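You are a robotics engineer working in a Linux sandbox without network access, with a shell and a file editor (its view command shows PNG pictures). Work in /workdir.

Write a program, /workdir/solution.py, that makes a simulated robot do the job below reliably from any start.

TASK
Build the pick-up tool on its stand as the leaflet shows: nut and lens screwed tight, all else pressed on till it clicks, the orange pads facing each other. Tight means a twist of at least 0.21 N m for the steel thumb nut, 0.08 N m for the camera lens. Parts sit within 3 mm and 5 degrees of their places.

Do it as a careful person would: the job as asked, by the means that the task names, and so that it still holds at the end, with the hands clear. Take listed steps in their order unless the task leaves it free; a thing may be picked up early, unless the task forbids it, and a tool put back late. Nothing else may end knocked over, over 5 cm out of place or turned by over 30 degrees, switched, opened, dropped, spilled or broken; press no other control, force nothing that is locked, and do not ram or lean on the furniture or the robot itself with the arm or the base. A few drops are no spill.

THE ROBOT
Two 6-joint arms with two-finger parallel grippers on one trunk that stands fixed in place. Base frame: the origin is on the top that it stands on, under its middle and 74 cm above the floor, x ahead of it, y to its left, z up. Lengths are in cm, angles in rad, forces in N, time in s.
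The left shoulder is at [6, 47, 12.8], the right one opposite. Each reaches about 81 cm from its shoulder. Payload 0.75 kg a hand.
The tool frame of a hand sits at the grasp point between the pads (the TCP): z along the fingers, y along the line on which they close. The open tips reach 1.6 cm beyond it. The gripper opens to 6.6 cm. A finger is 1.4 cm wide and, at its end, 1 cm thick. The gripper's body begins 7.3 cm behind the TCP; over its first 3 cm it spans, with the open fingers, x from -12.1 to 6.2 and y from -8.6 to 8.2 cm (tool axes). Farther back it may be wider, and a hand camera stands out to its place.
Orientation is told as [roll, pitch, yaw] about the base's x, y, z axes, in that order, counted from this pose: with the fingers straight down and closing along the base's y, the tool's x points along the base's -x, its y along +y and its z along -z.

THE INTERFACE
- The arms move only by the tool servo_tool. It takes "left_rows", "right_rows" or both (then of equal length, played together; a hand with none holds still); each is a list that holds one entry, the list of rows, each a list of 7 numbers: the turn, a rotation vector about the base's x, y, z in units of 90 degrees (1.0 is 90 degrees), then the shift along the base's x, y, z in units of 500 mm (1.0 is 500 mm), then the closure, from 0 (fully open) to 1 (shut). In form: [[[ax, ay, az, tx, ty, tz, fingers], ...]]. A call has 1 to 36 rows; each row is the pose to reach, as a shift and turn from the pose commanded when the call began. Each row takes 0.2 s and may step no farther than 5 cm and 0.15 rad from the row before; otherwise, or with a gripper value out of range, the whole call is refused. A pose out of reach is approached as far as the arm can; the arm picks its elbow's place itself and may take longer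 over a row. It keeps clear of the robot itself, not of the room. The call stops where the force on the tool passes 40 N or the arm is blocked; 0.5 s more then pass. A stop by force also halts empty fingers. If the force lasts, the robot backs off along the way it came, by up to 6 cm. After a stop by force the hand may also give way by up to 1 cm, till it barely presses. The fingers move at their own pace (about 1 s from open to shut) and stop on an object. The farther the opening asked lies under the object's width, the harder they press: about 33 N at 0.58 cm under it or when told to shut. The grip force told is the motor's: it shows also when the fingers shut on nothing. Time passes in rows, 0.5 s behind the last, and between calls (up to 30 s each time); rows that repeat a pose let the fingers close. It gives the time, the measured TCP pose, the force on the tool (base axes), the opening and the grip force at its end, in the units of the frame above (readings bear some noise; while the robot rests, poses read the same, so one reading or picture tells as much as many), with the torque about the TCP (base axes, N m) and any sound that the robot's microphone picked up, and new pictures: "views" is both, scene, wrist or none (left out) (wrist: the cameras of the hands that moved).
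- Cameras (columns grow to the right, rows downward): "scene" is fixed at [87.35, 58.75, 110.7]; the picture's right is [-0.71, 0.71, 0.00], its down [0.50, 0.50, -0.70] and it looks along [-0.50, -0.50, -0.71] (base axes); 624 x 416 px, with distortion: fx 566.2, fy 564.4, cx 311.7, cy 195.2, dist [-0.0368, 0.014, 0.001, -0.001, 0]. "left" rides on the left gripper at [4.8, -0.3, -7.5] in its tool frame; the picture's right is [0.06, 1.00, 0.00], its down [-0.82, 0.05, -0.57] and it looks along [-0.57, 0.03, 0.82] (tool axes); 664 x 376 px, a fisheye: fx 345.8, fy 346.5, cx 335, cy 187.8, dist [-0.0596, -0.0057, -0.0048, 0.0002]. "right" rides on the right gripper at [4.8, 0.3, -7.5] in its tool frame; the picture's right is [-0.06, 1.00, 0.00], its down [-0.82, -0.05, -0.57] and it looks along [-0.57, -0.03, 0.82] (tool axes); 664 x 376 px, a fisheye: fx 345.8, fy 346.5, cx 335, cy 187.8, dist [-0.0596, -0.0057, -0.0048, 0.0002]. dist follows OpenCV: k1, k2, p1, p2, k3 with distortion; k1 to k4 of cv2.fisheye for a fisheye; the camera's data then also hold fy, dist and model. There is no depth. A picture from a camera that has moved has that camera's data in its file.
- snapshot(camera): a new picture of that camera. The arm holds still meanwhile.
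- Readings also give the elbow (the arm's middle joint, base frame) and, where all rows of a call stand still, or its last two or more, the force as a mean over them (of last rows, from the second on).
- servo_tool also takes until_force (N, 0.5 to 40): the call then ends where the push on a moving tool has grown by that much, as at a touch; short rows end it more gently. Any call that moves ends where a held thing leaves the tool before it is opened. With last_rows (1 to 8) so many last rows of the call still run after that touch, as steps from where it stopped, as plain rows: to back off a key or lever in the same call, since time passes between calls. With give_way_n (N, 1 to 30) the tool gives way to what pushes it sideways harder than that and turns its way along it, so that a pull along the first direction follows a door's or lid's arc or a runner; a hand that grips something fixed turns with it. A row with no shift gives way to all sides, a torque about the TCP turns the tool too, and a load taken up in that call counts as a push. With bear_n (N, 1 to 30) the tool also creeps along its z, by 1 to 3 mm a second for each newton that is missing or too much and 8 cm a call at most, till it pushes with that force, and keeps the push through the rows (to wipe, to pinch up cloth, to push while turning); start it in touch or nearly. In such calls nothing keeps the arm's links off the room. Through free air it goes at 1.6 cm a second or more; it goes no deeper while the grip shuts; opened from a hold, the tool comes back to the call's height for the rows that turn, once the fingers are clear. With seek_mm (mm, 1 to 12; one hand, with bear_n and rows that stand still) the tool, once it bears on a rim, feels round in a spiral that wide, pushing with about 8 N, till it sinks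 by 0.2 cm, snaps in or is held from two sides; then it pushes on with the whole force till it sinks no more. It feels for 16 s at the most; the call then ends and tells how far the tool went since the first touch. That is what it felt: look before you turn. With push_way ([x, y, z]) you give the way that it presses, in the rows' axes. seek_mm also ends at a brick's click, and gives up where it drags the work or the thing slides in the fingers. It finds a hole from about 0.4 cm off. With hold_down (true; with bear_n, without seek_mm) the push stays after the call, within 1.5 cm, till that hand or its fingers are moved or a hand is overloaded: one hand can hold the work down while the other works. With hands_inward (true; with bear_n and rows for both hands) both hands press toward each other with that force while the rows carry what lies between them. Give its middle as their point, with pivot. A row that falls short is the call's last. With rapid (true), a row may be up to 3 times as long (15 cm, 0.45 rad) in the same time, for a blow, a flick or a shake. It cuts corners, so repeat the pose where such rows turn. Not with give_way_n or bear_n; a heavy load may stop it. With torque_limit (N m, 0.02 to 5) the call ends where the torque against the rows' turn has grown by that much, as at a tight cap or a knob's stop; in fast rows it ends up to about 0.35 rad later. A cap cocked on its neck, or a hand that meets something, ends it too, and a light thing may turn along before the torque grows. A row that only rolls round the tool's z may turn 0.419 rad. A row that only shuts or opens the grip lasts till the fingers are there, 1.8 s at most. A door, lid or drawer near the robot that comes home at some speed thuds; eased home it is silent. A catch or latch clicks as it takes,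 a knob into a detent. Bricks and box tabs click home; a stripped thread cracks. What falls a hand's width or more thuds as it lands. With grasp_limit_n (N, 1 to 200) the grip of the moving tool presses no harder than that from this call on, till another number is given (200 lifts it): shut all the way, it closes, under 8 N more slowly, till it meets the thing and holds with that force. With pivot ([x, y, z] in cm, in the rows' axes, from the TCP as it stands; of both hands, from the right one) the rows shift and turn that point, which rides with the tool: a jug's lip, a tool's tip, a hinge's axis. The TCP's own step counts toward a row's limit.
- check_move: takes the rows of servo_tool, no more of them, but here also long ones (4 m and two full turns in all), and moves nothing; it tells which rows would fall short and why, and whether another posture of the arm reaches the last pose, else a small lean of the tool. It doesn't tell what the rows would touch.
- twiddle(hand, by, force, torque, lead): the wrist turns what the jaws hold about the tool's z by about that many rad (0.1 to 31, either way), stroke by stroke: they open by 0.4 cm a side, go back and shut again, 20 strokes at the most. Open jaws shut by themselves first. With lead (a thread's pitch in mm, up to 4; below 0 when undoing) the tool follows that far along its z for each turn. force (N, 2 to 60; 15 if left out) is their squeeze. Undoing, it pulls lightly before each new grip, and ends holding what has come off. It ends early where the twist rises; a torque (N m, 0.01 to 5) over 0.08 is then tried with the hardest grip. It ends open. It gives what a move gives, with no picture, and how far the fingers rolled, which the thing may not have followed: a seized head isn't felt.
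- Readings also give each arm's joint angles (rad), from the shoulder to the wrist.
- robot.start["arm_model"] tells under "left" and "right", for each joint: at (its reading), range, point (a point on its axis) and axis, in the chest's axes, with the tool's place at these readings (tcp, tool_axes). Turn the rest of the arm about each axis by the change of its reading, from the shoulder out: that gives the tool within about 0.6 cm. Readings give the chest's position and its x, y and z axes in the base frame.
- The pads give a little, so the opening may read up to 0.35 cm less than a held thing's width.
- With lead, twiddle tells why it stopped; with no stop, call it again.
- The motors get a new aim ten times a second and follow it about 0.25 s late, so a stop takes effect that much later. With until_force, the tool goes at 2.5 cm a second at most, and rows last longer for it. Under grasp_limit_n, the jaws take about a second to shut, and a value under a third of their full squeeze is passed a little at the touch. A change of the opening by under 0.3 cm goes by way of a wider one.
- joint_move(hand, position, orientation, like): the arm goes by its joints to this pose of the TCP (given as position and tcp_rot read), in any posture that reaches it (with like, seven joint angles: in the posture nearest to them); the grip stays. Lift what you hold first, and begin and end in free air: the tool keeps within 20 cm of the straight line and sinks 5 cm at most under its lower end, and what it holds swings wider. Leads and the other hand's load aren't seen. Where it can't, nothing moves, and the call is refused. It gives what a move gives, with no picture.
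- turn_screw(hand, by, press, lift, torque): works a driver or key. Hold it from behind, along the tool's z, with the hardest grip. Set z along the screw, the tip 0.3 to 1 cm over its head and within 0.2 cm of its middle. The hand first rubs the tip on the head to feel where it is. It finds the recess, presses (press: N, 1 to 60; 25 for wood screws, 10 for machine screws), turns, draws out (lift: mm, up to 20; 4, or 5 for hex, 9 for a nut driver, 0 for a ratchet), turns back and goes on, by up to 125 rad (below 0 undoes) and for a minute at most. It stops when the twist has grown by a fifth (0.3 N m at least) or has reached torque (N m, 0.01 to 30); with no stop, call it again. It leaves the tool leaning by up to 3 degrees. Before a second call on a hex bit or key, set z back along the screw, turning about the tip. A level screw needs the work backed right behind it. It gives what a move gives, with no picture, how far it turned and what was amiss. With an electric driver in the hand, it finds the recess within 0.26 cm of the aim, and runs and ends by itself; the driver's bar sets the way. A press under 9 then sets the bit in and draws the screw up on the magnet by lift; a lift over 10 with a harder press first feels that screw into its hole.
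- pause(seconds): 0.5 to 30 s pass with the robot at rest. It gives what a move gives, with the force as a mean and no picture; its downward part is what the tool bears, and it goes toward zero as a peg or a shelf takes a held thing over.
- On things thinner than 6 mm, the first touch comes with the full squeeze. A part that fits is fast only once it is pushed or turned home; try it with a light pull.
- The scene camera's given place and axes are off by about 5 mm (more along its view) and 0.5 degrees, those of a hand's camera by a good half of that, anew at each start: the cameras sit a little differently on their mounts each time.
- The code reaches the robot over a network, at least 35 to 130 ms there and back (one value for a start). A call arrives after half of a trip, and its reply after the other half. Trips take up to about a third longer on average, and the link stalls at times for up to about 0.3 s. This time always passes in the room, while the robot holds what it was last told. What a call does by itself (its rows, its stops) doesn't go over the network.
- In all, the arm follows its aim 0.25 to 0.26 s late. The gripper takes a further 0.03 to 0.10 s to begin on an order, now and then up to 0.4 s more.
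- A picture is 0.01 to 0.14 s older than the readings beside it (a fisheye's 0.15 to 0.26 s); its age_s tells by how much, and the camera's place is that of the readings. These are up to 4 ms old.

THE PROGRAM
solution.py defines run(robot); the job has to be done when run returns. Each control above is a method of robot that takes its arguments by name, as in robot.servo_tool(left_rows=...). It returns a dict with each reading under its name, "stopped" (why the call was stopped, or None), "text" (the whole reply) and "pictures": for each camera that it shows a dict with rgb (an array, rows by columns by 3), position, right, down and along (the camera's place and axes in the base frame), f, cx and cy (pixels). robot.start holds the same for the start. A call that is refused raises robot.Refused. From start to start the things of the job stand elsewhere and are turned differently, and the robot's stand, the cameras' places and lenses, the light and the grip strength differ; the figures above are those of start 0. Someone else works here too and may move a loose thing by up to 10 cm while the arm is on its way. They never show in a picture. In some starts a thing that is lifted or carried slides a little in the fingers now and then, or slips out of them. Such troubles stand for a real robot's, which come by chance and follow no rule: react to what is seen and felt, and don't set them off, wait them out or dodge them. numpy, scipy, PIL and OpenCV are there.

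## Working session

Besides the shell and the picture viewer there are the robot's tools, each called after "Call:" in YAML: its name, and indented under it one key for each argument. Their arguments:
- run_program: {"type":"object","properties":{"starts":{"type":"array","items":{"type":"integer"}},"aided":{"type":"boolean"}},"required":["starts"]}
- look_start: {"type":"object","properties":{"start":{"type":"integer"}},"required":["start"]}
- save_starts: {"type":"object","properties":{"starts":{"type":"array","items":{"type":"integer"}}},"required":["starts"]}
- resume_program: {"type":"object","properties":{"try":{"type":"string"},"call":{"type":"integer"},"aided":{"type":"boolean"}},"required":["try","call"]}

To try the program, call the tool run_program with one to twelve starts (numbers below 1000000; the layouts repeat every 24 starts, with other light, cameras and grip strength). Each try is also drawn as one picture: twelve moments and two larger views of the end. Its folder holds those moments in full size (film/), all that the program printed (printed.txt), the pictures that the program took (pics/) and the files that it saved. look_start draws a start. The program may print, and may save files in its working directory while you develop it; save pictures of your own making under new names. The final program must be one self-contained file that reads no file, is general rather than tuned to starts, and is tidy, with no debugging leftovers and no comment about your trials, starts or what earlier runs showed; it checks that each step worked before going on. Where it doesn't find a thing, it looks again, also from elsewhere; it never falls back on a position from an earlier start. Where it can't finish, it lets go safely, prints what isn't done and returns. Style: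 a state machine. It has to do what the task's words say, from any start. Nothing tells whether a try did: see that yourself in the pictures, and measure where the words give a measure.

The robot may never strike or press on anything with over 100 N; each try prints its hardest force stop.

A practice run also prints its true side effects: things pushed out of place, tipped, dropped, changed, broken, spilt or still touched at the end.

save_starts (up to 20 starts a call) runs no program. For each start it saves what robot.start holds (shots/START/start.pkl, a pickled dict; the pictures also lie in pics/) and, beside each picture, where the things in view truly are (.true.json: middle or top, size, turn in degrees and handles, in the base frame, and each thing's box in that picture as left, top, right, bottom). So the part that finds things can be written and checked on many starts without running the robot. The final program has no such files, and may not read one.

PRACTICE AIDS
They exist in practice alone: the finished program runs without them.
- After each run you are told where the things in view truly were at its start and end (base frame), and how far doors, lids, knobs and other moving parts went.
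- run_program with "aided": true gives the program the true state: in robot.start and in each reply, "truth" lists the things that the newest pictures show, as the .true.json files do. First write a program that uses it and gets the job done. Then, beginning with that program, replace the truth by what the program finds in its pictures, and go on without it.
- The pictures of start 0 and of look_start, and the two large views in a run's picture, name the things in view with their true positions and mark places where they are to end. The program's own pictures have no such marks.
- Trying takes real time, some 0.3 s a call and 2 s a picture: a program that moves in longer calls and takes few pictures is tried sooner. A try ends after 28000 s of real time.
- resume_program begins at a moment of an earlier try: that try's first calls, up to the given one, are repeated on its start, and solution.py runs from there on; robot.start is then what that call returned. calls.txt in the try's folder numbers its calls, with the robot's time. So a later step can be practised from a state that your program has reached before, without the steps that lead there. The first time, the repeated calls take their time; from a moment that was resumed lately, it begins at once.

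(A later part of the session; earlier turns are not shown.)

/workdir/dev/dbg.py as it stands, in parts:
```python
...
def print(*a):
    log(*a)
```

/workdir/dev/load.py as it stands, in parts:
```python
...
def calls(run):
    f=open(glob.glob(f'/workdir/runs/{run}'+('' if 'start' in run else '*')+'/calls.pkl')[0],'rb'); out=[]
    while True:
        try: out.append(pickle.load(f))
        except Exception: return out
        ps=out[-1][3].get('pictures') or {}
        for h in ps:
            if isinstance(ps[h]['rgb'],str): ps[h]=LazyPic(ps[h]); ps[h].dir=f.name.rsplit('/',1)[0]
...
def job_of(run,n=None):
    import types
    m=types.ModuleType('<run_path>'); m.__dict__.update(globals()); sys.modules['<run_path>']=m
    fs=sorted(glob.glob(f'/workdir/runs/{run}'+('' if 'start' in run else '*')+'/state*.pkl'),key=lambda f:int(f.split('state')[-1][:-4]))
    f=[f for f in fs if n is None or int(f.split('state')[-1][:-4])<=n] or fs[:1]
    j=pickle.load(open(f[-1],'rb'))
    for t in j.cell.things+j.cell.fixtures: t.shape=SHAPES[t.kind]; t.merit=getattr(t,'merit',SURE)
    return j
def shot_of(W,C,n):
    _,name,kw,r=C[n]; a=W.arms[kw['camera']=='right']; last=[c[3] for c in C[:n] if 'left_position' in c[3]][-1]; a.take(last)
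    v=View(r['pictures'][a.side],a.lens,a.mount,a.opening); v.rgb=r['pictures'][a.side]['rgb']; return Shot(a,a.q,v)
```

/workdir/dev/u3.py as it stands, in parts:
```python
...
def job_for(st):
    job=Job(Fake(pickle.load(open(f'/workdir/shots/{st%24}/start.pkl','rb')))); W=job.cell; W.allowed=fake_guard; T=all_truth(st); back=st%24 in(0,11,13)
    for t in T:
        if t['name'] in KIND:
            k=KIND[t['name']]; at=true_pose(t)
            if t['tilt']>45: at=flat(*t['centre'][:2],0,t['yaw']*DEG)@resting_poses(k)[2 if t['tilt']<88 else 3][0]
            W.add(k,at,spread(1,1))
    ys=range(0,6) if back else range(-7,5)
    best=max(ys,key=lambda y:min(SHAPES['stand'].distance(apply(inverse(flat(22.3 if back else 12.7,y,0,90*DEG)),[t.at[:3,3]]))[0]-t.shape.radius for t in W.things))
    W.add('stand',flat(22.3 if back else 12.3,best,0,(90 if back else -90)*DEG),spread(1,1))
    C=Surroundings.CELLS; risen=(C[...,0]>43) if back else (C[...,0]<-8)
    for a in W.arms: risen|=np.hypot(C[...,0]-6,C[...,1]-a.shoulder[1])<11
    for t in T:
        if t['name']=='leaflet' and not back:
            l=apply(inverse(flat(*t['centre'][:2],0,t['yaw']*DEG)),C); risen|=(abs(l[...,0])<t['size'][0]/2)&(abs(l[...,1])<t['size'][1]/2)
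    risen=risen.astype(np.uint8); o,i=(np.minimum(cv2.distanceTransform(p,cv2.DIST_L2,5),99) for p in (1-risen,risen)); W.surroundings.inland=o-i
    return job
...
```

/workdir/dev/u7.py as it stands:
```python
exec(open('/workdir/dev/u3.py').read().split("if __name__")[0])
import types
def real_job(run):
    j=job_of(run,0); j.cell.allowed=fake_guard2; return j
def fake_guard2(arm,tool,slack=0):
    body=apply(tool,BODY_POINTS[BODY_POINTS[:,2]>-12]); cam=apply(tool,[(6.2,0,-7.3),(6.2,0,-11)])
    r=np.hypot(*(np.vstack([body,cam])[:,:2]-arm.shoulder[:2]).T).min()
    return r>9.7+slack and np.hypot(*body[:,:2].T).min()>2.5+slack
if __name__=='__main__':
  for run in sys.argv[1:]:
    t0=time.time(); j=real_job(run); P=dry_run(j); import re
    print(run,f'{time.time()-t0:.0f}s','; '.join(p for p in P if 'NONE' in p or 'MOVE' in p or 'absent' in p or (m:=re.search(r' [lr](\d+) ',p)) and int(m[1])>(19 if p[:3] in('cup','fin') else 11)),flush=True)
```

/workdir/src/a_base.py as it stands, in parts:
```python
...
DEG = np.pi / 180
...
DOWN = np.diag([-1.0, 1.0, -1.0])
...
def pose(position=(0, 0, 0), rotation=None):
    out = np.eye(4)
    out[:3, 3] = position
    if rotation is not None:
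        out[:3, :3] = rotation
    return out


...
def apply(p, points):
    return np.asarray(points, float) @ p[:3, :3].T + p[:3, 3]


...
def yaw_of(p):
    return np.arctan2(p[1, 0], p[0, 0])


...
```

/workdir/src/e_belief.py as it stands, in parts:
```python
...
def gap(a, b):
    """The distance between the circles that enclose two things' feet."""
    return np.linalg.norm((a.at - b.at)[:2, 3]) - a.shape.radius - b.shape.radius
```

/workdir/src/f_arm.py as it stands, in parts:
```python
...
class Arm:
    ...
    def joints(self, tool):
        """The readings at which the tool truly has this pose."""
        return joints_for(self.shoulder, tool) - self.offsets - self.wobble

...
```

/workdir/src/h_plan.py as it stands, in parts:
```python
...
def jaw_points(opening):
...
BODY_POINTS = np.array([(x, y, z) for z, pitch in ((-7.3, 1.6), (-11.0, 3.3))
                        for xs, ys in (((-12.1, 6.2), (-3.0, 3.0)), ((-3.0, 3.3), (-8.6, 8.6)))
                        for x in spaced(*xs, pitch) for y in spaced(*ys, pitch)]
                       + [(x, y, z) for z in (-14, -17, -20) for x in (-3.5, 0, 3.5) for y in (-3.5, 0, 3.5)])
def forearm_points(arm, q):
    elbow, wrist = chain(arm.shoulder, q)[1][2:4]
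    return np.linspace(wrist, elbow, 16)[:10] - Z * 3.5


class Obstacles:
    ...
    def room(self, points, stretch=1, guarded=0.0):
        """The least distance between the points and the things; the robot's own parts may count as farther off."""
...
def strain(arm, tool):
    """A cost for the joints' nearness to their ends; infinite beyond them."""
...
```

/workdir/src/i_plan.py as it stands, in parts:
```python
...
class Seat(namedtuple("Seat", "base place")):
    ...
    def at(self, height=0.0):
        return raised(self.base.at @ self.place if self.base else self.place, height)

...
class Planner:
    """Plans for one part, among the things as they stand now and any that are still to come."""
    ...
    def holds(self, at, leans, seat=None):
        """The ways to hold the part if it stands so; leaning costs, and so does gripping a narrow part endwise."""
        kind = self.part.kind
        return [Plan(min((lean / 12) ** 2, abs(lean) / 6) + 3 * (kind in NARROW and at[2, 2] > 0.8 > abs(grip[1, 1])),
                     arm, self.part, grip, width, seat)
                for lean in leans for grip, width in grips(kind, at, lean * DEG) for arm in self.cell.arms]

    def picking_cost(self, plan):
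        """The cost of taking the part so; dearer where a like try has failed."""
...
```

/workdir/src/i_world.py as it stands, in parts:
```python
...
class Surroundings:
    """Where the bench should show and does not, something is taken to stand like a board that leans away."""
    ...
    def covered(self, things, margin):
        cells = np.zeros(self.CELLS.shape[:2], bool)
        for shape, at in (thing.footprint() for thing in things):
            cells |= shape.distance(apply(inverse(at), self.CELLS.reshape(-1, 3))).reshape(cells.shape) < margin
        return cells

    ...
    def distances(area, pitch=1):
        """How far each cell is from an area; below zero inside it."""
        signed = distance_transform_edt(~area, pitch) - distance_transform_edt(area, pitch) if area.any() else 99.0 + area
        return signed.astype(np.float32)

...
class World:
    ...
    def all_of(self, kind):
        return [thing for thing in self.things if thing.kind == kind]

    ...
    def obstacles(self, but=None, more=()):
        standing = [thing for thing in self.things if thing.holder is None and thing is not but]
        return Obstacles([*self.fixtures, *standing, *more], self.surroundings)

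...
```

```bash
cd /workdir; cat src/b_models.py src/g_measure.py
```

```text
TABLE_COLOUR = np.array([110.0, 140.0, 170.0])
COLOURS = {  # side, top
    "alu": ((90, 91, 92), (172, 173, 176)),
    "grey": ((70, 72, 75), (119, 122, 123)),
    "steel": ((70, 84, 98), (178, 180, 180)),
    "matt steel": ((72, 77, 82), (178, 178, 174)),
    "stand": ((45, 53, 63), (75, 85, 100)),
    "black": ((28, 33, 38), (52, 55, 57)),
    "white": ((140, 148, 153), (215, 223, 234)),
    "red": ((115, 38, 41), (175, 68, 66)),
    "blue": ((33, 65, 135), (66, 108, 192)),
    "green": ((35, 90, 52), (70, 153, 92)),
    "orange": ((165, 85, 40), (190, 118, 66)),
    "brass": ((80, 78, 45), (168, 142, 68)),
    "yellow": ((138, 133, 36), (175, 170, 75)),
    "glass": ((62, 67, 110), (62, 67, 110)),
    "slate": ((58, 73, 93), (128, 136, 148)),
    "socket": ((33, 34, 35), (68, 70, 71)),
    "hole": ((50, 50, 53), (50, 50, 53)),
}
MATERIALS = list(COLOURS)
FACE_COLOURS = np.array(list(COLOURS.values()), float)


def blend(colours, light):
    return colours[:, 0] + light[:, None] * (colours[:, 1] - colours[:, 0])


def both(make):
    return make(-1) + make(1)


def coupling(colour):
    return disc("steel", 1.39, 0, 1.44) + disc(colour, 1.39, 1.44, 2.5) + disc("hole", 0.56, 2.5, 2.51)


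def nipple(colour, x):
    return disc(colour, 1.76, 0.8, 0.82, x, -3.8) + disc("brass", 0.6, 0.8, 1.7, x, -3.8)


STAND_TOP = 4.3
MODELS = {
    "stand": (box("stand", 16.3, 9.0, 0, 0.8) + disc("stand", 4.7, 0.8, 3.45) + disc("steel", 6.2, 3.45, STAND_TOP)
              + disc("steel", 0.6, STAND_TOP, 7.96) + disc("steel", 0.44, STAND_TOP, 5.55, 0, 2.6)
              + box("yellow", 7.0, 1.25, 0.8, 0.81, 0, -3.6)
              + both(lambda s: box("stand", 0.95, 7.95, 0.8, STAND_TOP, 7.2 * s)
                     + box("stand", 2.0, 1.8, 0, 0.35, 9.15 * s))),
    "plate": (box("alu", 19, 9.6, 0, 0.8) + disc("alu", 3.8, 0.8, 2.4) + disc("hole", 0.66, 2.4, 2.41)
              + disc("hole", 0.6, 0.8, 0.81, 0, 2.6) + nipple("red", -2.6) + nipple("blue", 0.8)
              + rim("alu", 4.7, 4.7, 0.3, 0.8, 1.4, -6.6) + rim("alu", 5.9, 3.3, 0.3, 0.8, 1.4, 6.2, -1.8)
              + rim("alu", 5.7, 2.5, 0.3, 0.8, 1.4, 6.2, 3.3)),
    "nut": disc("matt steel", 1.6, 0, 0.7) + disc("matt steel", 2.75, 0.7, 1.9) + disc("hole", 0.64, 1.9, 1.91),
    "blue coupling": coupling("blue"),
    "red coupling": coupling("red"),
    "vacuum block": (box("brass", 5, 1.8, 0, 2.33)
                     + both(lambda s: disc("steel", 1.0, 2.33, 5.39, 1.6 * s) + disc("steel", 0.44, 5.39, 6.1, 1.6 * s))),
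    "gripper body": (box("slate", 5.2, 2.6, 0, 4.0)
                     + both(lambda s: rim("socket", 1.64, 2.04, 0.28, 4.0, 4.8, 1.6 * s)
                            + box("black", 3.8, 0.02, 2.2, 2.8, 0, 1.3 * s))),
    "camera": (box("black", 4, 4, 0, 4.42) + disc("steel", 3.42, 4.42, 5.0, bore=2.58)
               + both(lambda s: box("yellow", 2.65, 0.02, 1.94, 3.17, 0, 2 * s)
                      + box("yellow", 0.02, 2.65, 1.94, 3.17, 2 * s))),
    "lens": (disc("black", 2.5, 0, 0.83) + disc("black", 3.87, 0.83, 2.09) + disc("black", 3.35, 2.09, 3.3)
             + disc("black", 3.35, 3.3, 3.6, bore=2.84) + disc("glass", 2.84, 3.3, 3.31)),
    "cup": disc("green", 1.34, 0, 1.14) + disc("green", 1.52, 1.14, 1.71) + disc("green", 1.82, 1.71, 1.9),
    "finger": box("steel", 0.98, 1.38, 0, 4.4) + box("orange", 0.31, 1.38, 2.87, 4.4, 0.645),
    "ring light": (disc("black", 5.78, 0, 0.94, bore=3.5) + disc("black", 5.1, 0.94, 1.6, bore=3.5)
                   + disc("yellow", 4.65, 1.6, 1.61, bore=3.96)),
    "diffuser": disc("white", 5.77, 0, 0.75, bore=5.3) + disc("white", 5.77, 0.75, 1.1, bore=3.15),
    "rest": box("grey", 9, 4, 0, 0.45) + both(lambda s: rim("grey", 1.8, 2.25, 0.3, 0.45, 1.4, 2.15 * s)),
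    "pole": disc("alu", 11.5, 0, 4.5) + disc("black", 9.5, 4.5, 12) + disc("slate", 6, 12, 90),
    "arm base": disc("black", 20, 0, 1.5) + disc("black", 14, 1.5, 17),
}
SHAPES = {kind: Shape(pieces) for kind, pieces in MODELS.items()}
# ----------------------------------------------------------------------------------------
# Measuring with a hand's camera
# ----------------------------------------------------------------------------------------


def model_doubt(shape, seen_at):
    """What a fit may be off by however many edge points agree."""
    middle = pose((shape.low + shape.high) / 2)
    ray = inverse(seen_at @ middle)[:3, 3]
    distance, ray = np.linalg.norm(ray), unit(ray)
    pixel = distance / 346
    share = (0.3 * pixel + 0.008) / (shape.high - shape.low).max()
    shifts = np.eye(3) * (0.25 * pixel + 0.005) ** 2 + np.outer(ray, ray) * (distance * share) ** 2
    return adjoint(middle) @ block_diag(np.eye(3) * (1.5 * share) ** 2, shifts) @ adjoint(middle).T


def in_view(view, shape, seen_at):
    """The share of a shape's bounding box that the picture shows."""
    grid = np.stack(np.meshgrid(*np.linspace(shape.low, shape.high, 4).T), -1).reshape(-1, 3)
    return sample(view.clear, view.lens.project(apply(seen_at, grid)), cv2.INTER_NEAREST).mean()


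def try_fit(arm, view, thing, others=(), extra_doubt=0, change=None):
    guess, jacobians = arm.sight(thing)
    doubt = arm.belief.doubt(jacobians) + model_doubt(thing.shape, guess) + extra_doubt
    by_twist = pixel_jacobian(arm.lens, guess, np.array([(thing.shape.low + thing.shape.high) / 2]))[0]
    reach = 3 * np.sqrt(np.linalg.eigvalsh(by_twist @ doubt @ by_twist.T)[-1])
    hiders = [(other.shape, arm.sight(other)[0]) for other in others if other is not thing]
    start = None if change is None else inverse(arm.mount) @ change @ thing.at
    return Fit(view, thing.shape, guess, doubt, min(reach, 45) * (reach > 4), hiders,
               thing.holder is None and thing.base is None, start, (arm.tool @ arm.mount @ guess)[2, :3])


def take_in(arm, thing, fit):
    guess, jacobians = arm.sight(thing)
    soften = np.linalg.inv(np.eye(6) + fit.information @ model_doubt(thing.shape, guess))
    pull = fit.information @ twist_between(guess, fit.seen_at) + fit.pull
    arm.belief.learn(jacobians, soften @ fit.information, soften @ pull)


FINGER_EDGES = np.array([[(0.91, 0, 1.5), (-0.09, 0, 1.5)], [(-0.09, 0, 1.5), (-0.86, 0, -3.0)],
                         [(1.75, 1.08, -2.0), (0.91, 0.06, 1.5)]])


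def sight_fingers(arm, view):
    """Finds how the camera sits on the hand from the outline of the open fingers; true if it matched."""
    ends = np.vstack([FINGER_EDGES + (0, arm.opening / 2, 0), (FINGER_EDGES + (0, arm.opening / 2, 0))[:, ::-1] * (1, -1, 1)])
    share = np.linspace(0.12, 0.88, 14)[:, None, None]
    points = (ends[:, 0] + share * (ends[:, 1] - ends[:, 0])).reshape(-1, 3)
    along = np.tile(ends[:, 1] - ends[:, 0], (len(share), 1))
    dark = cv2.GaussianBlur(np.minimum(view.image.mean(2), 105), (0, 0), 0.6)
    seen_at = guess = inverse(arm.mount)
    jacobians = {arm: np.hstack([np.zeros((6, 12)), -adjoint(arm.mount)])}
    prior = np.linalg.inv(4 * arm.belief.doubt(jacobians))
    for reach in (24, 16, 10, 6, 4, 2, 2):
        pixels = arm.lens.project(apply(seen_at, points))
        normals = unit(arm.lens.project(apply(seen_at, points + 0.01 * along)) - pixels)[:, ::-1] * (1, -1)
        offsets = np.arange(-reach, reach + 0.1, 0.25)
        at = pixels[:, None] + normals[:, None] * offsets[:, None]
        step = sample(dark, at - 0.7 * normals[:, None]) - sample(dark, at + 0.7 * normals[:, None])
        miss, sharp = offsets[step.argmax(1)], step.max(1) > 7
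        jacobian = np.einsum("nk,nkj->nj", normals, pixel_jacobian(arm.lens, seen_at, points))
        scaled = jacobian.T * sharp / (1 + (miss / (0.4 * reach)) ** 2)
        information = scaled @ jacobian
        seen_at = moved(seen_at, np.linalg.solve(information + prior, scaled @ miss + prior @ twist_between(seen_at, guess)))
    if np.mean(sharp & (np.abs(miss) < 0.8)) < 0.8:
        return False
    information = np.linalg.solve(np.eye(6) + information @ spread(0.6, 0.04), information)
    arm.belief.learn(jacobians, information, information @ twist_between(guess, seen_at))
    return True


GOOD_FIT, HELD_FIT = 0.45, 0.33


def resting_doubt(at, tilt, yaw, shift, height):
    """The covariance of a thing's pose from its standard deviations about and along the base's axes."""
    carry = adjoint(pose((0, 0, 0), at[:3, :3].T))
    return carry @ spread([tilt, tilt, yaw], [shift, shift, height]) @ carry.T


def looseness(thing):
    """How far a thing may have slid in the jaws, or been nudged where it stands."""
    if thing.holder is None:
        return resting_doubt(thing.at, *((4, 2, 0.15, 0.25) if thing.base else (0.3, 4, 0.3, 0.03)))
    carry = adjoint(inverse(thing.at))
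    return carry @ spread([1, 7, 2], [0.35, 0.04, 0.35]) @ carry.T


def track(arm, view, thing, others, loose=None):
    """Refines the belief on a thing that should be in view; gives the share of its edges that were found."""
    fit, good = try_fit(arm, view, thing, others), HELD_FIT if thing.holder else GOOD_FIT
    if loose is not None:
        wide = try_fit(arm, view, thing, others, loose)
        if thing.holder and max(fit.support, wide.support) < good + 0.05:
            loose = 6 * loose
            changes = [pose(Z * slide, turn((0, pitch * DEG, spin * DEG))) for slide in (-0.6, 0, 0.6, 1.2) for pitch in (0, -12, 12)
                       for spin in (range(-24, 25, 8) if thing.kind == "plate" else [0])]
            wide = max((try_fit(arm, view, thing, others, loose, change) for change in changes), key=lambda fit: fit.support)
        if wide.support > max(fit.support + 0.04, good + 0.05):
            arm.belief.evolve(thing, np.ones(6), loose)
            fit = wide
    if fit.support > good and fit.count > 8:
        take_in(arm, thing, fit)
    return fit.support
```

```bash
cd /workdir; python3 - <<'E'
s=open('dev/u7.py').read()
s=s.replace("""    j=job_of(run,0); j.cell.allowed=fake_guard2; return j""","""    j=job_of(run,0); j.cell.allowed=fake_guard2; W=j.cell; C=calls(run); qs=[(a.q,a.reply,a.opening) for a in W.arms]
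    shots=[shot_of(W,C,c[0]) for c in C if c[1]=='snapshot' and c[0]<34][:8]
    W.surroundings=Surroundings(shots,W.things+W.fixtures[:1],W.fixtures[1:]); j.snaps=0; j.tight=False
    for a,q in zip(W.arms,qs): a.q,a.reply,a.opening=q
    return j""")
open('dev/u7.py','w').write(s)
s=open('dev/u3.py').read()
s=s.replace("W.surroundings.inland=o-i","S=W.surroundings; S.inland=o-i; board=(risen>0)&~S.covered(W.fixtures[1:],4); S.beside=S.distances(board); S.before=cv2.erode(S.distances(board,(30,1)),np.ones((13,1)))")
open('dev/u3.py','w').write(s)
E
(timeout 560 python3 dev/u7.py 045_start72 045_start73 045_start75 045_start80 045_start81 045_start83 > /tmp/a.txt 2>&1 &) ; timeout 560 python3 dev/u3.py 12 13 14 15 16 17 18 19 20 21 22 23 > /tmp/b.txt 2>&1; cat /tmp/a.txt; cat /tmp/b.txt
```

```text
045_start72 41s plat(13,0) r7 24/-0>60/-0 MOVE(15,-14) t0 drop-0.0 8s; blue(36,2) l12 -46/-24>180/-24; fing(15,-14) r21 -120/12>-90/12; diff(13,7) r12 -178/11>180/12
045_start73 26s 
045_start75 46s fing(32,-5) r48 46/-0>90/0 6s; fing(15,-35) r42 17/32>90/32 MOVE(29,-13) t84 drop0.0; fing(29,-13) r27 -90/24>120/-60 MOVE(26,0) t0 drop-0.0
045_start80 35s fing(32,-32) r29 2/-0>90/-1; fing(26,-25) r23 15/24>120/-64 MOVE(26,0) t2 drop-0.0
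045_start81 27s cup(7,-35) NONE
045_start83 34s nut(0,-33) r18 105/12>-30/12 MOVE(23,-14) t0 drop-0.0; lens(12,1) r21 -28/-12>150/-12 MOVE(24,-19) t0 drop-0.0
12 29s plat(13,24) l7 67/0>60/0; nut(20,-25) r8 -44/0>0/0; blue(22,-36) r8 92/12>-0/12; red (33,-25) r7 92/12>15/12; vacu(27,-43) r6 -27/0>90/0; grip(4,-23) r9 95/0>0/0; came(25,37) l6 -19/0>0/0; lens(20,-8) r20 -30/24>0/24 MOVE(26,0) t0 drop-0.0 6s; lens(26,0) l6 15/0>-15/0; cup(25,-25) r12 101/0>-150/0 8s; cup(4,-15) r6 -160/0>45/0; fing(28,-7) r16 29/0>0/0; fing(7,-27) r7 -138/-12>90/-12; ring(27,23) l7 -162/0>-30/0; diff(31,-17) r9 40/-12>75/-12 | regrip l11 180/-48>180/
13 29s plat(26,-19) r7 24/0>30/0; nut(-1,8) l22 108/24>0/24 MOVE(24,24) t0 drop0.0; nut(24,24) l7 60/0>-0/0; blue(27,10) l7 -178/-12>-165/-12; red (27,16) l6 -47/0>180/0; vacu(9,19) l6 -70/0>-90/0; grip(8,5) l12 44/12>-90/12; came(14,-19) r6 -21/0>180/0; lens(10,-33) r11 75/0>15/0; cup(29,25) l11 2/0>-15/0 7s; cup(0,27) l6 149/0>-135/0; fing(18,31) l13 -24/0>-90/0; fing(8,28) l7 62/-12>-90/-12; ring(9,-11) r7 -18/0>165/0; diff(5,-22) r7 43/0>165/0 | regrip r11 90/-48>90/-4
14 32s plat(8,23) l7 -178/0>-150/0 10s; nut(23,-2) r8 39/0>0/0; blue(26,-28) r8 -52/12>-15/12; red (-2,-13) r8 -45/12>0/12; vacu(31,-5) r6 113/0>90/0; grip(29,-22) r7 -175/0>90/0; came(33,9) l6 -150/0>0/0; lens(23,11) l6 14/0>-15/0; cup(22,-6) r14 1/12>-150/12 9s; cup(26,3) r6 -21/0>45/0; fing(32,-15) r18 -149/-12>90/-12; fing(5,-14) r10 18/-24>90/-24; ring(32,18) l7 62/0>-30/0; diff(23,22) l7 -103/0>-30/0 | regrip l11 180/-48>180/
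15 28s plat(5,25) l7 -89/0>60/0 7s; nut(21,17) l7 -74/0>0/0; blue(19,-36) r6 33/0>0/0; red (15,10) l8 150/12>-30/12; vacu(34,-29) r9 -59/0>90/0; grip(26,-39) r7 132/0>90/0; came(23,-5) r7 29/12>0/12; lens(32,12) l7 41/0>0/0; cup(17,-19) r17 -68/24>-0/24 7s; cup(5,-23) r6 -153/0>45/0; fing(3,-13) r23 -166/12>180/12; fing(0,-30) r11 34/0>90/0; ring(21,25) l7 -133/0>-30/0; diff(24,3) l7 6/0>-30/0 | regrip r11 180/-48>180/
16 23s plat(5,18) l7 -160/0>-150/0; nut(26,-18) r7 -31/0>0/0; blue(25,18) l7 -49/12>15/12; red (31,-21) r8 65/12>0/12; vacu(27,-42) r6 74/0>90/0; grip(24,-9) r10 -23/12>180/12; came(38,16) l6 51/0>0/0; lens(27,29) l7 -139/0>-0/0; cup(4,-32) r17 94/12>-150/12 7s; cup(9,-19) r10 -86/12>45/12; fing(0,-13) r14 151/0>90/0; fing(23,-25) r6 65/0>90/0; ring(35,28) l7 -109/0>-30/0; diff(29,0) l7 -49/0>-30/0 | regrip r11 180/-48>180/
17 24s plat(10,18) l7 -142/0>-150/0; nut(34,3) l8 174/0>0/0; blue(7,-18) r6 111/0>0/0; red (32,-8) r8 92/12>-30/12; vacu(23,-3) r8 68/12>90/12; grip(33,-21) r7 70/0>90/0; came(21,15) l6 17/0>0/0; lens(21,31) l7 -119/0>-0/0; cup(17,-20) r14 -69/12>-150/12 7s; cup(26,-17) r6 -33/0>45/0; fing(22,-27) r12 29/0>90/0; fing(31,-36) r6 135/0>90/0; ring(30,33) l7 -136/0>-30/0; diff(30,22) l7 44/0>-30/0 | regrip r11 180/-48>180/
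18 29s plat(7,23) l7 -174/0>-150/0 9s; nut(21,-7) r8 -13/0>0/0; blue(5,-16) r7 -133/12>-15/12; red (18,13) l8 162/12>-0/12; vacu(0,-11) r10 35/-12>90/-12; grip(24,-21) r7 54/0>90/0; came(25,19) l6 -115/0>0/0; lens(26,7) l7 -41/0>0/0; cup(2,-33) r13 105/12>-150/12; cup(33,-21) r6 163/0>45/0; fing(36,-41) r19 120/0>90/0; fing(19,7) r10 31/12>90/12; ring(39,23) l7 8/0>-30/0; diff(31,-2) r7 150/0>-15/0 | regrip r11 180/-48>180/
19 22s plat(11,30) l9 -39/0>-45/0; nut(-3,13) l9 -22/0>-0/0; blue(20,-24) r8 60/12>-0/12; red (22,-3) l8 -6/12>15/12; vacu(24,9) l7 -101/0>-90/0; grip(5,-15) r9 -153/0>0/0; came(25,37) l6 -12/0>0/0; lens(29,0) l6 169/0>-15/0; cup(5,-33) r16 122/24>-0/24 6s; cup(5,-28) r6 126/0>45/0; fing(6,-23) r8 113/-12>90/-12; fing(24,-60) absent; ring(43,28) l11 98/12>-0/12; diff(28,21) l7 -133/0>-30/0 | regrip l11 180/-48>180/
20 37s plat(13,30) l7 -59/0>30/0 12s; nut(33,29) l7 -4/0>-15/0; blue(7,4) NONE; red (26,-9) r8 -54/12>-0/12; vacu(39,-29) r11 -128/12>180/12; grip(22,0) r7 71/0>90/0; came(9,13) l6 22/0>0/0; lens(32,-8) r7 -174/0>-15/0; cup(12,-21) r13 -78/12>-150/12 7s; cup(28,-19) r6 57/0>45/0; fing(22,-27) r13 81/0>90/0; fing(19,-21) r7 160/-12>90/-12; ring(23,11) l7 -5/0>-30/0; diff(20,-14) r13 -36/24>-0/24 6s | regrip r11 180/-48>180/
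21 25s plat(8,22) l7 -151/0>30/0; nut(34,27) l7 -114/0>0/0; blue(13,-14) r8 -146/12>-0/12; red (27,3) l8 64/12>15/12; vacu(24,-12) r6 85/0>90/0; grip(30,-4) r8 -48/0>90/0; came(20,30) l6 -105/0>0/0; lens(24,22) l6 -62/0>-15/0; cup(27,-18) r11 -34/0>-165/0 7s; cup(22,-32) r6 -37/0>45/0; fing(20,12) l19 17/12>-90/12; fing(30,-12) r6 -46/0>90/0; ring(20,43) l8 -30/12>-0/12; diff(36,10) l7 -170/0>-30/0 | regrip l11 180/-48>180/
22 23s plat(12,31) l7 -35/0>-150/0; nut(20,-3) r8 162/0>0/0; blue(21,-27) r6 127/0>-0/0; red (-1,-9) r11 -108/12>-45/12; vacu(25,-30) r6 116/0>90/0; grip(27,-44) r7 68/0>90/0; came(47,16) l8 126/12>-0/12; lens(14,16) l7 -175/0>0/0; cup(38,-4) r13 168/12>-150/12 6s; cup(32,-14) r6 136/0>45/0; fing(26,-17) r12 -63/0>90/0; fing(20,-35) r6 27/0>90/0; ring(31,12) l7 -41/0>-30/0; diff(31,-4) r7 160/0>-15/0 | regrip l11 180/-48>180/
23 27s plat(6,24) l7 -167/0>-150/0 7s; nut(20,7) r7 80/0>0/0; blue(43,9) l7 2/-12>-165/-12; red (25,-12) r8 65/12>-45/12; vacu(25,-19) r6 104/0>90/0; grip(35,-24) r8 62/0>90/0; came(18,36) l7 -85/12>-0/12; lens(24,-60) absent; cup(23,-37) r11 9/0>180/0 7s; cup(5,-26) r6 120/0>45/0; fing(30,-31) r13 -129/0>90/0; fing(20,-24) r6 -55/0>90/0; ring(29,31) l7 -17/0>-30/0; diff(28,0) r7 140/0>-15/0 | regrip l11 180/-48>180/
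```

```bash
cd /workdir; cat > dev/w1.py <<'E'
exec(open('/workdir/dev/u7.py').read().split("if __name__=='__main__':\n  for")[0])
j=real_job('045_start81'); W=j.cell
cup=min(W.all_of('cup'),key=lambda t:t.at[1,3]); print(cup.at[:3,3],[ (t.kind,t.at[:2,3].round()) for t in W.things if gap(t,cup)<12])
P=Planner(W,cup); a=W.arms[1]
for lean in (12,24,28,32,36,40,44):
    for p in P.holds(cup.at,[lean]):
        if p.arm is a:
            t=cup.at@p.grip; y=yaw_of(t@pose((0,0,0),DOWN))/DEG
            if 55<y<110:
                body,jaws=apply(t,BODY_POINTS),apply(t,jaw_points(round(p.width+1.2,1)))
                print(lean,round(y),'strain',round(strain(a,t),1),'q',a.joints(t).round(2),'jaw',round(P.obstacles.room(jaws,3,1.5),2),'body',round(P.obstacles.room(body,1,1.5),2),'fore',round(P.obstacles.room(forearm_points(a,a.joints(t)),1,1.5),2),'cost',round(P.picking_cost(p),1),fake_guard2(a,t), 'z',t[2,3].round(2))
E
python3 dev/w1.py; grep -v " see " runs/045_start81/log.txt | tail -20; ls runs/*start{9,33,57,81,105}/ -d; ls runs/*/guard.pkl runs/*/reach.pkl
```

```text
[  7.1  -35.99  -0.09] [('rest', array([ 14., -31.])), ('finger', array([  7., -22.])), ('cup', array([  7., -36.]))]
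12 60 strain 0.5 q [ 1.36 -0.39  2.75  0.06  0.96  0.3 ] jaw 0.59 body 0.41 fore 8.03 cost inf False z 1.89
12 75 strain 0.3 q [ 1.43 -0.38  2.75  0.01  0.97  0.14] jaw 0.59 body 1.04 fore 8.19 cost 6.6 False z 1.89
12 90 strain 0.3 q [ 1.51 -0.38  2.75 -0.04  0.97 -0.01] jaw 0.59 body 1.14 fore 8.21 cost 6.4 False z 1.89
12 105 strain 0.4 q [ 1.58 -0.39  2.75 -0.08  0.96 -0.17] jaw 0.59 body 0.54 fore 8.08 cost inf False z 1.89
24 60 strain 0.0 q [ 1.3  -0.19  2.65  0.09  1.07  0.22] jaw 0.59 body 1.09 fore 9.0 cost 6.2 False z 1.84
24 75 strain 0.0 q [ 1.41 -0.18  2.64  0.02  1.08  0.11] jaw 0.59 body -0.08 fore 9.0 cost inf False z 1.84
24 90 strain 0.0 q [ 1.52 -0.18  2.64 -0.04  1.08  0.01] jaw 0.59 body -0.18 fore 9.0 cost inf False z 1.84
24 105 strain 0.0 q [ 1.63 -0.19  2.64 -0.11  1.08 -0.1 ] jaw 0.59 body 0.11 fore 9.0 cost inf False z 1.84
28 60 strain 0.0 q [ 1.28 -0.13  2.61  0.1   1.11  0.2 ] jaw 0.59 body 0.18 fore 9.0 cost inf False z 1.82
28 75 strain 0.0 q [ 1.4  -0.11  2.6   0.03  1.12  0.1 ] jaw 0.59 body -0.15 fore 9.0 cost inf False z 1.82
28 90 strain 0.0 q [ 1.52 -0.11  2.6  -0.05  1.12  0.01] jaw 0.59 body -0.1 fore 9.0 cost inf False z 1.82
28 105 strain 0.0 q [ 1.65 -0.12  2.61 -0.12  1.12 -0.08] jaw 0.59 body -0.0 fore 9.0 cost inf False z 1.82
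32 60 strain 0.0 q [ 1.27 -0.06  2.58  0.1   1.15  0.18] jaw 0.59 body 0.21 fore 9.0 cost inf False z 1.79
32 75 strain 0.0 q [ 1.4  -0.05  2.57  0.03  1.16  0.1 ] jaw 0.59 body -0.6 fore 9.0 cost inf True z 1.79
32 90 strain 0.0 q [ 1.53 -0.05  2.56 -0.05  1.16  0.01] jaw 0.59 body -0.1 fore 9.0 cost inf True z 1.79
32 105 strain 0.0 q [ 1.66 -0.06  2.58 -0.12  1.16 -0.07] jaw 0.59 body -0.07 fore 9.0 cost inf False z 1.79
36 60 strain 0.0 q [1.26 0.   2.55 0.11 1.2  0.17] jaw 0.59 body 0.03 fore 9.0 cost inf True z 1.76
36 75 strain 0.0 q [1.39 0.01 2.53 0.03 1.21 0.09] jaw 0.59 body -0.6 fore 9.0 cost inf True z 1.76
36 90 strain 0.0 q [ 1.53  0.01  2.53 -0.05  1.21  0.02] jaw 0.59 body -0.13 fore 9.0 cost inf True z 1.76
36 105 strain 0.0 q [ 1.67  0.    2.54 -0.13  1.2  -0.06] jaw 0.59 body -0.1 fore 9.0 cost inf True z 1.76
40 60 strain 0.0 q [1.25 0.06 2.51 0.11 1.24 0.15] jaw 0.59 body -0.07 fore 9.0 cost inf True z 1.72
40 75 strain 0.0 q [1.39 0.07 2.5  0.03 1.25 0.09] jaw 0.59 body -0.65 fore 9.0 cost inf True z 1.72
40 90 strain 0.0 q [ 1.53  0.07  2.49 -0.05  1.25  0.02] jaw 0.59 body -0.13 fore 9.0 cost inf True z 1.72
40 105 strain 0.0 q [ 1.68  0.07  2.51 -0.13  1.24 -0.05] jaw 0.59 body -0.1 fore 9.0 cost inf True z 1.72
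44 60 strain 0.0 q [1.24 0.12 2.48 0.11 1.28 0.14] jaw 0.59 body -0.11 fore 9.0 cost inf True z 1.69
44 75 strain 0.0 q [1.39 0.13 2.46 0.03 1.29 0.08] jaw 0.59 body -0.55 fore 9.0 cost inf True z 1.69
44 90 strain 0.0 q [ 1.53  0.14  2.46 -0.05  1.29  0.02] jaw 0.59 body -0.2 fore 9.0 cost inf True z 1.69
44 105 strain 0.0 q [ 1.68  0.13  2.47 -0.13  1.28 -0.04] jaw 0.59 body -0.05 fore 9.0 cost inf True z 1.69
[525 777s]  merit camera 1.19
[528 782s]  merit camera 1.2
[530 788s]   ! snap 
[532 792s]  reseated True
[560 800s] == state532 real 1435s cup [23. -9.] r c8.3 w1.80 4/12>30/12 (27s)
[563 809s]  merit cup 1.3
[566 812s]  merit cup 1.28
[586 837s]   ! snap 
[586 837s]  sink True SNAP 21.1/13 18.7/3 15.9/15 14.9/2 13.1/7 10.3/10 9.1/3 5.9/6 5.3/5 2.7/4 1.7/3 -0.6/4 xy [ 0.3 -0.2]
[586 837s]  inserted True [ 0.1 -0.3 -2.1 -0.2 -0.5  0.1] grip 4.2
[589 840s] CHECK cup SEARCH sup0.71 [ 0.3  0.3 -0.7  0.2  0.   0.1] true [16.1, -10.6] z10.5 yaw-25.0 tilt0
[611 840s] Trouble: no hand can get at the cup.
[616 851s]  hints cup1.19(7,-36,-0.0,t0)
[624 858s]  inspected>1.07 cup1.18(7,-36,-0.1,t0)
[644 858s] Trouble: no hand can get at the cup.
[649 867s]  hints cup1.24(7,-36,-0.0,t0)
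[657 874s]  inspected>1.07 cup1.17(7,-36,-0.0,t0)
[677 874s] Trouble: no hand can get at the cup.
[680 885s] Not mounted: cup, finger, finger, ring light, diffuser
[680 885s] END real 1579
runs/035_start9/
runs/043_start33/
runs/045_start81/
runs/046_start105/
runs/030_start2/reach.pkl
runs/043_start24/guard.pkl
runs/043_start25/guard.pkl
runs/043_start26/guard.pkl
runs/043_start27/guard.pkl
runs/043_start28/guard.pkl
runs/043_start29/guard.pkl
runs/043_start30/guard.pkl
runs/043_start31/guard.pkl
runs/043_start32/guard.pkl
runs/043_start33/guard.pkl
runs/043_start34/guard.pkl
runs/043_start35/guard.pkl
runs/044_start36/guard.pkl
runs/044_start37/guard.pkl
runs/044_start39/guard.pkl
runs/044_start40/guard.pkl
runs/044_start42/guard.pkl
runs/044_start43/guard.pkl
runs/044_start44/guard.pkl
runs/044_start45/guard.pkl
runs/044_start46/guard.pkl
runs/044_start47/guard.pkl
runs/044_start51/guard.pkl
runs/x044_57/reach.pklls: cannot access 'runs/*start57/': No such file or directory
```

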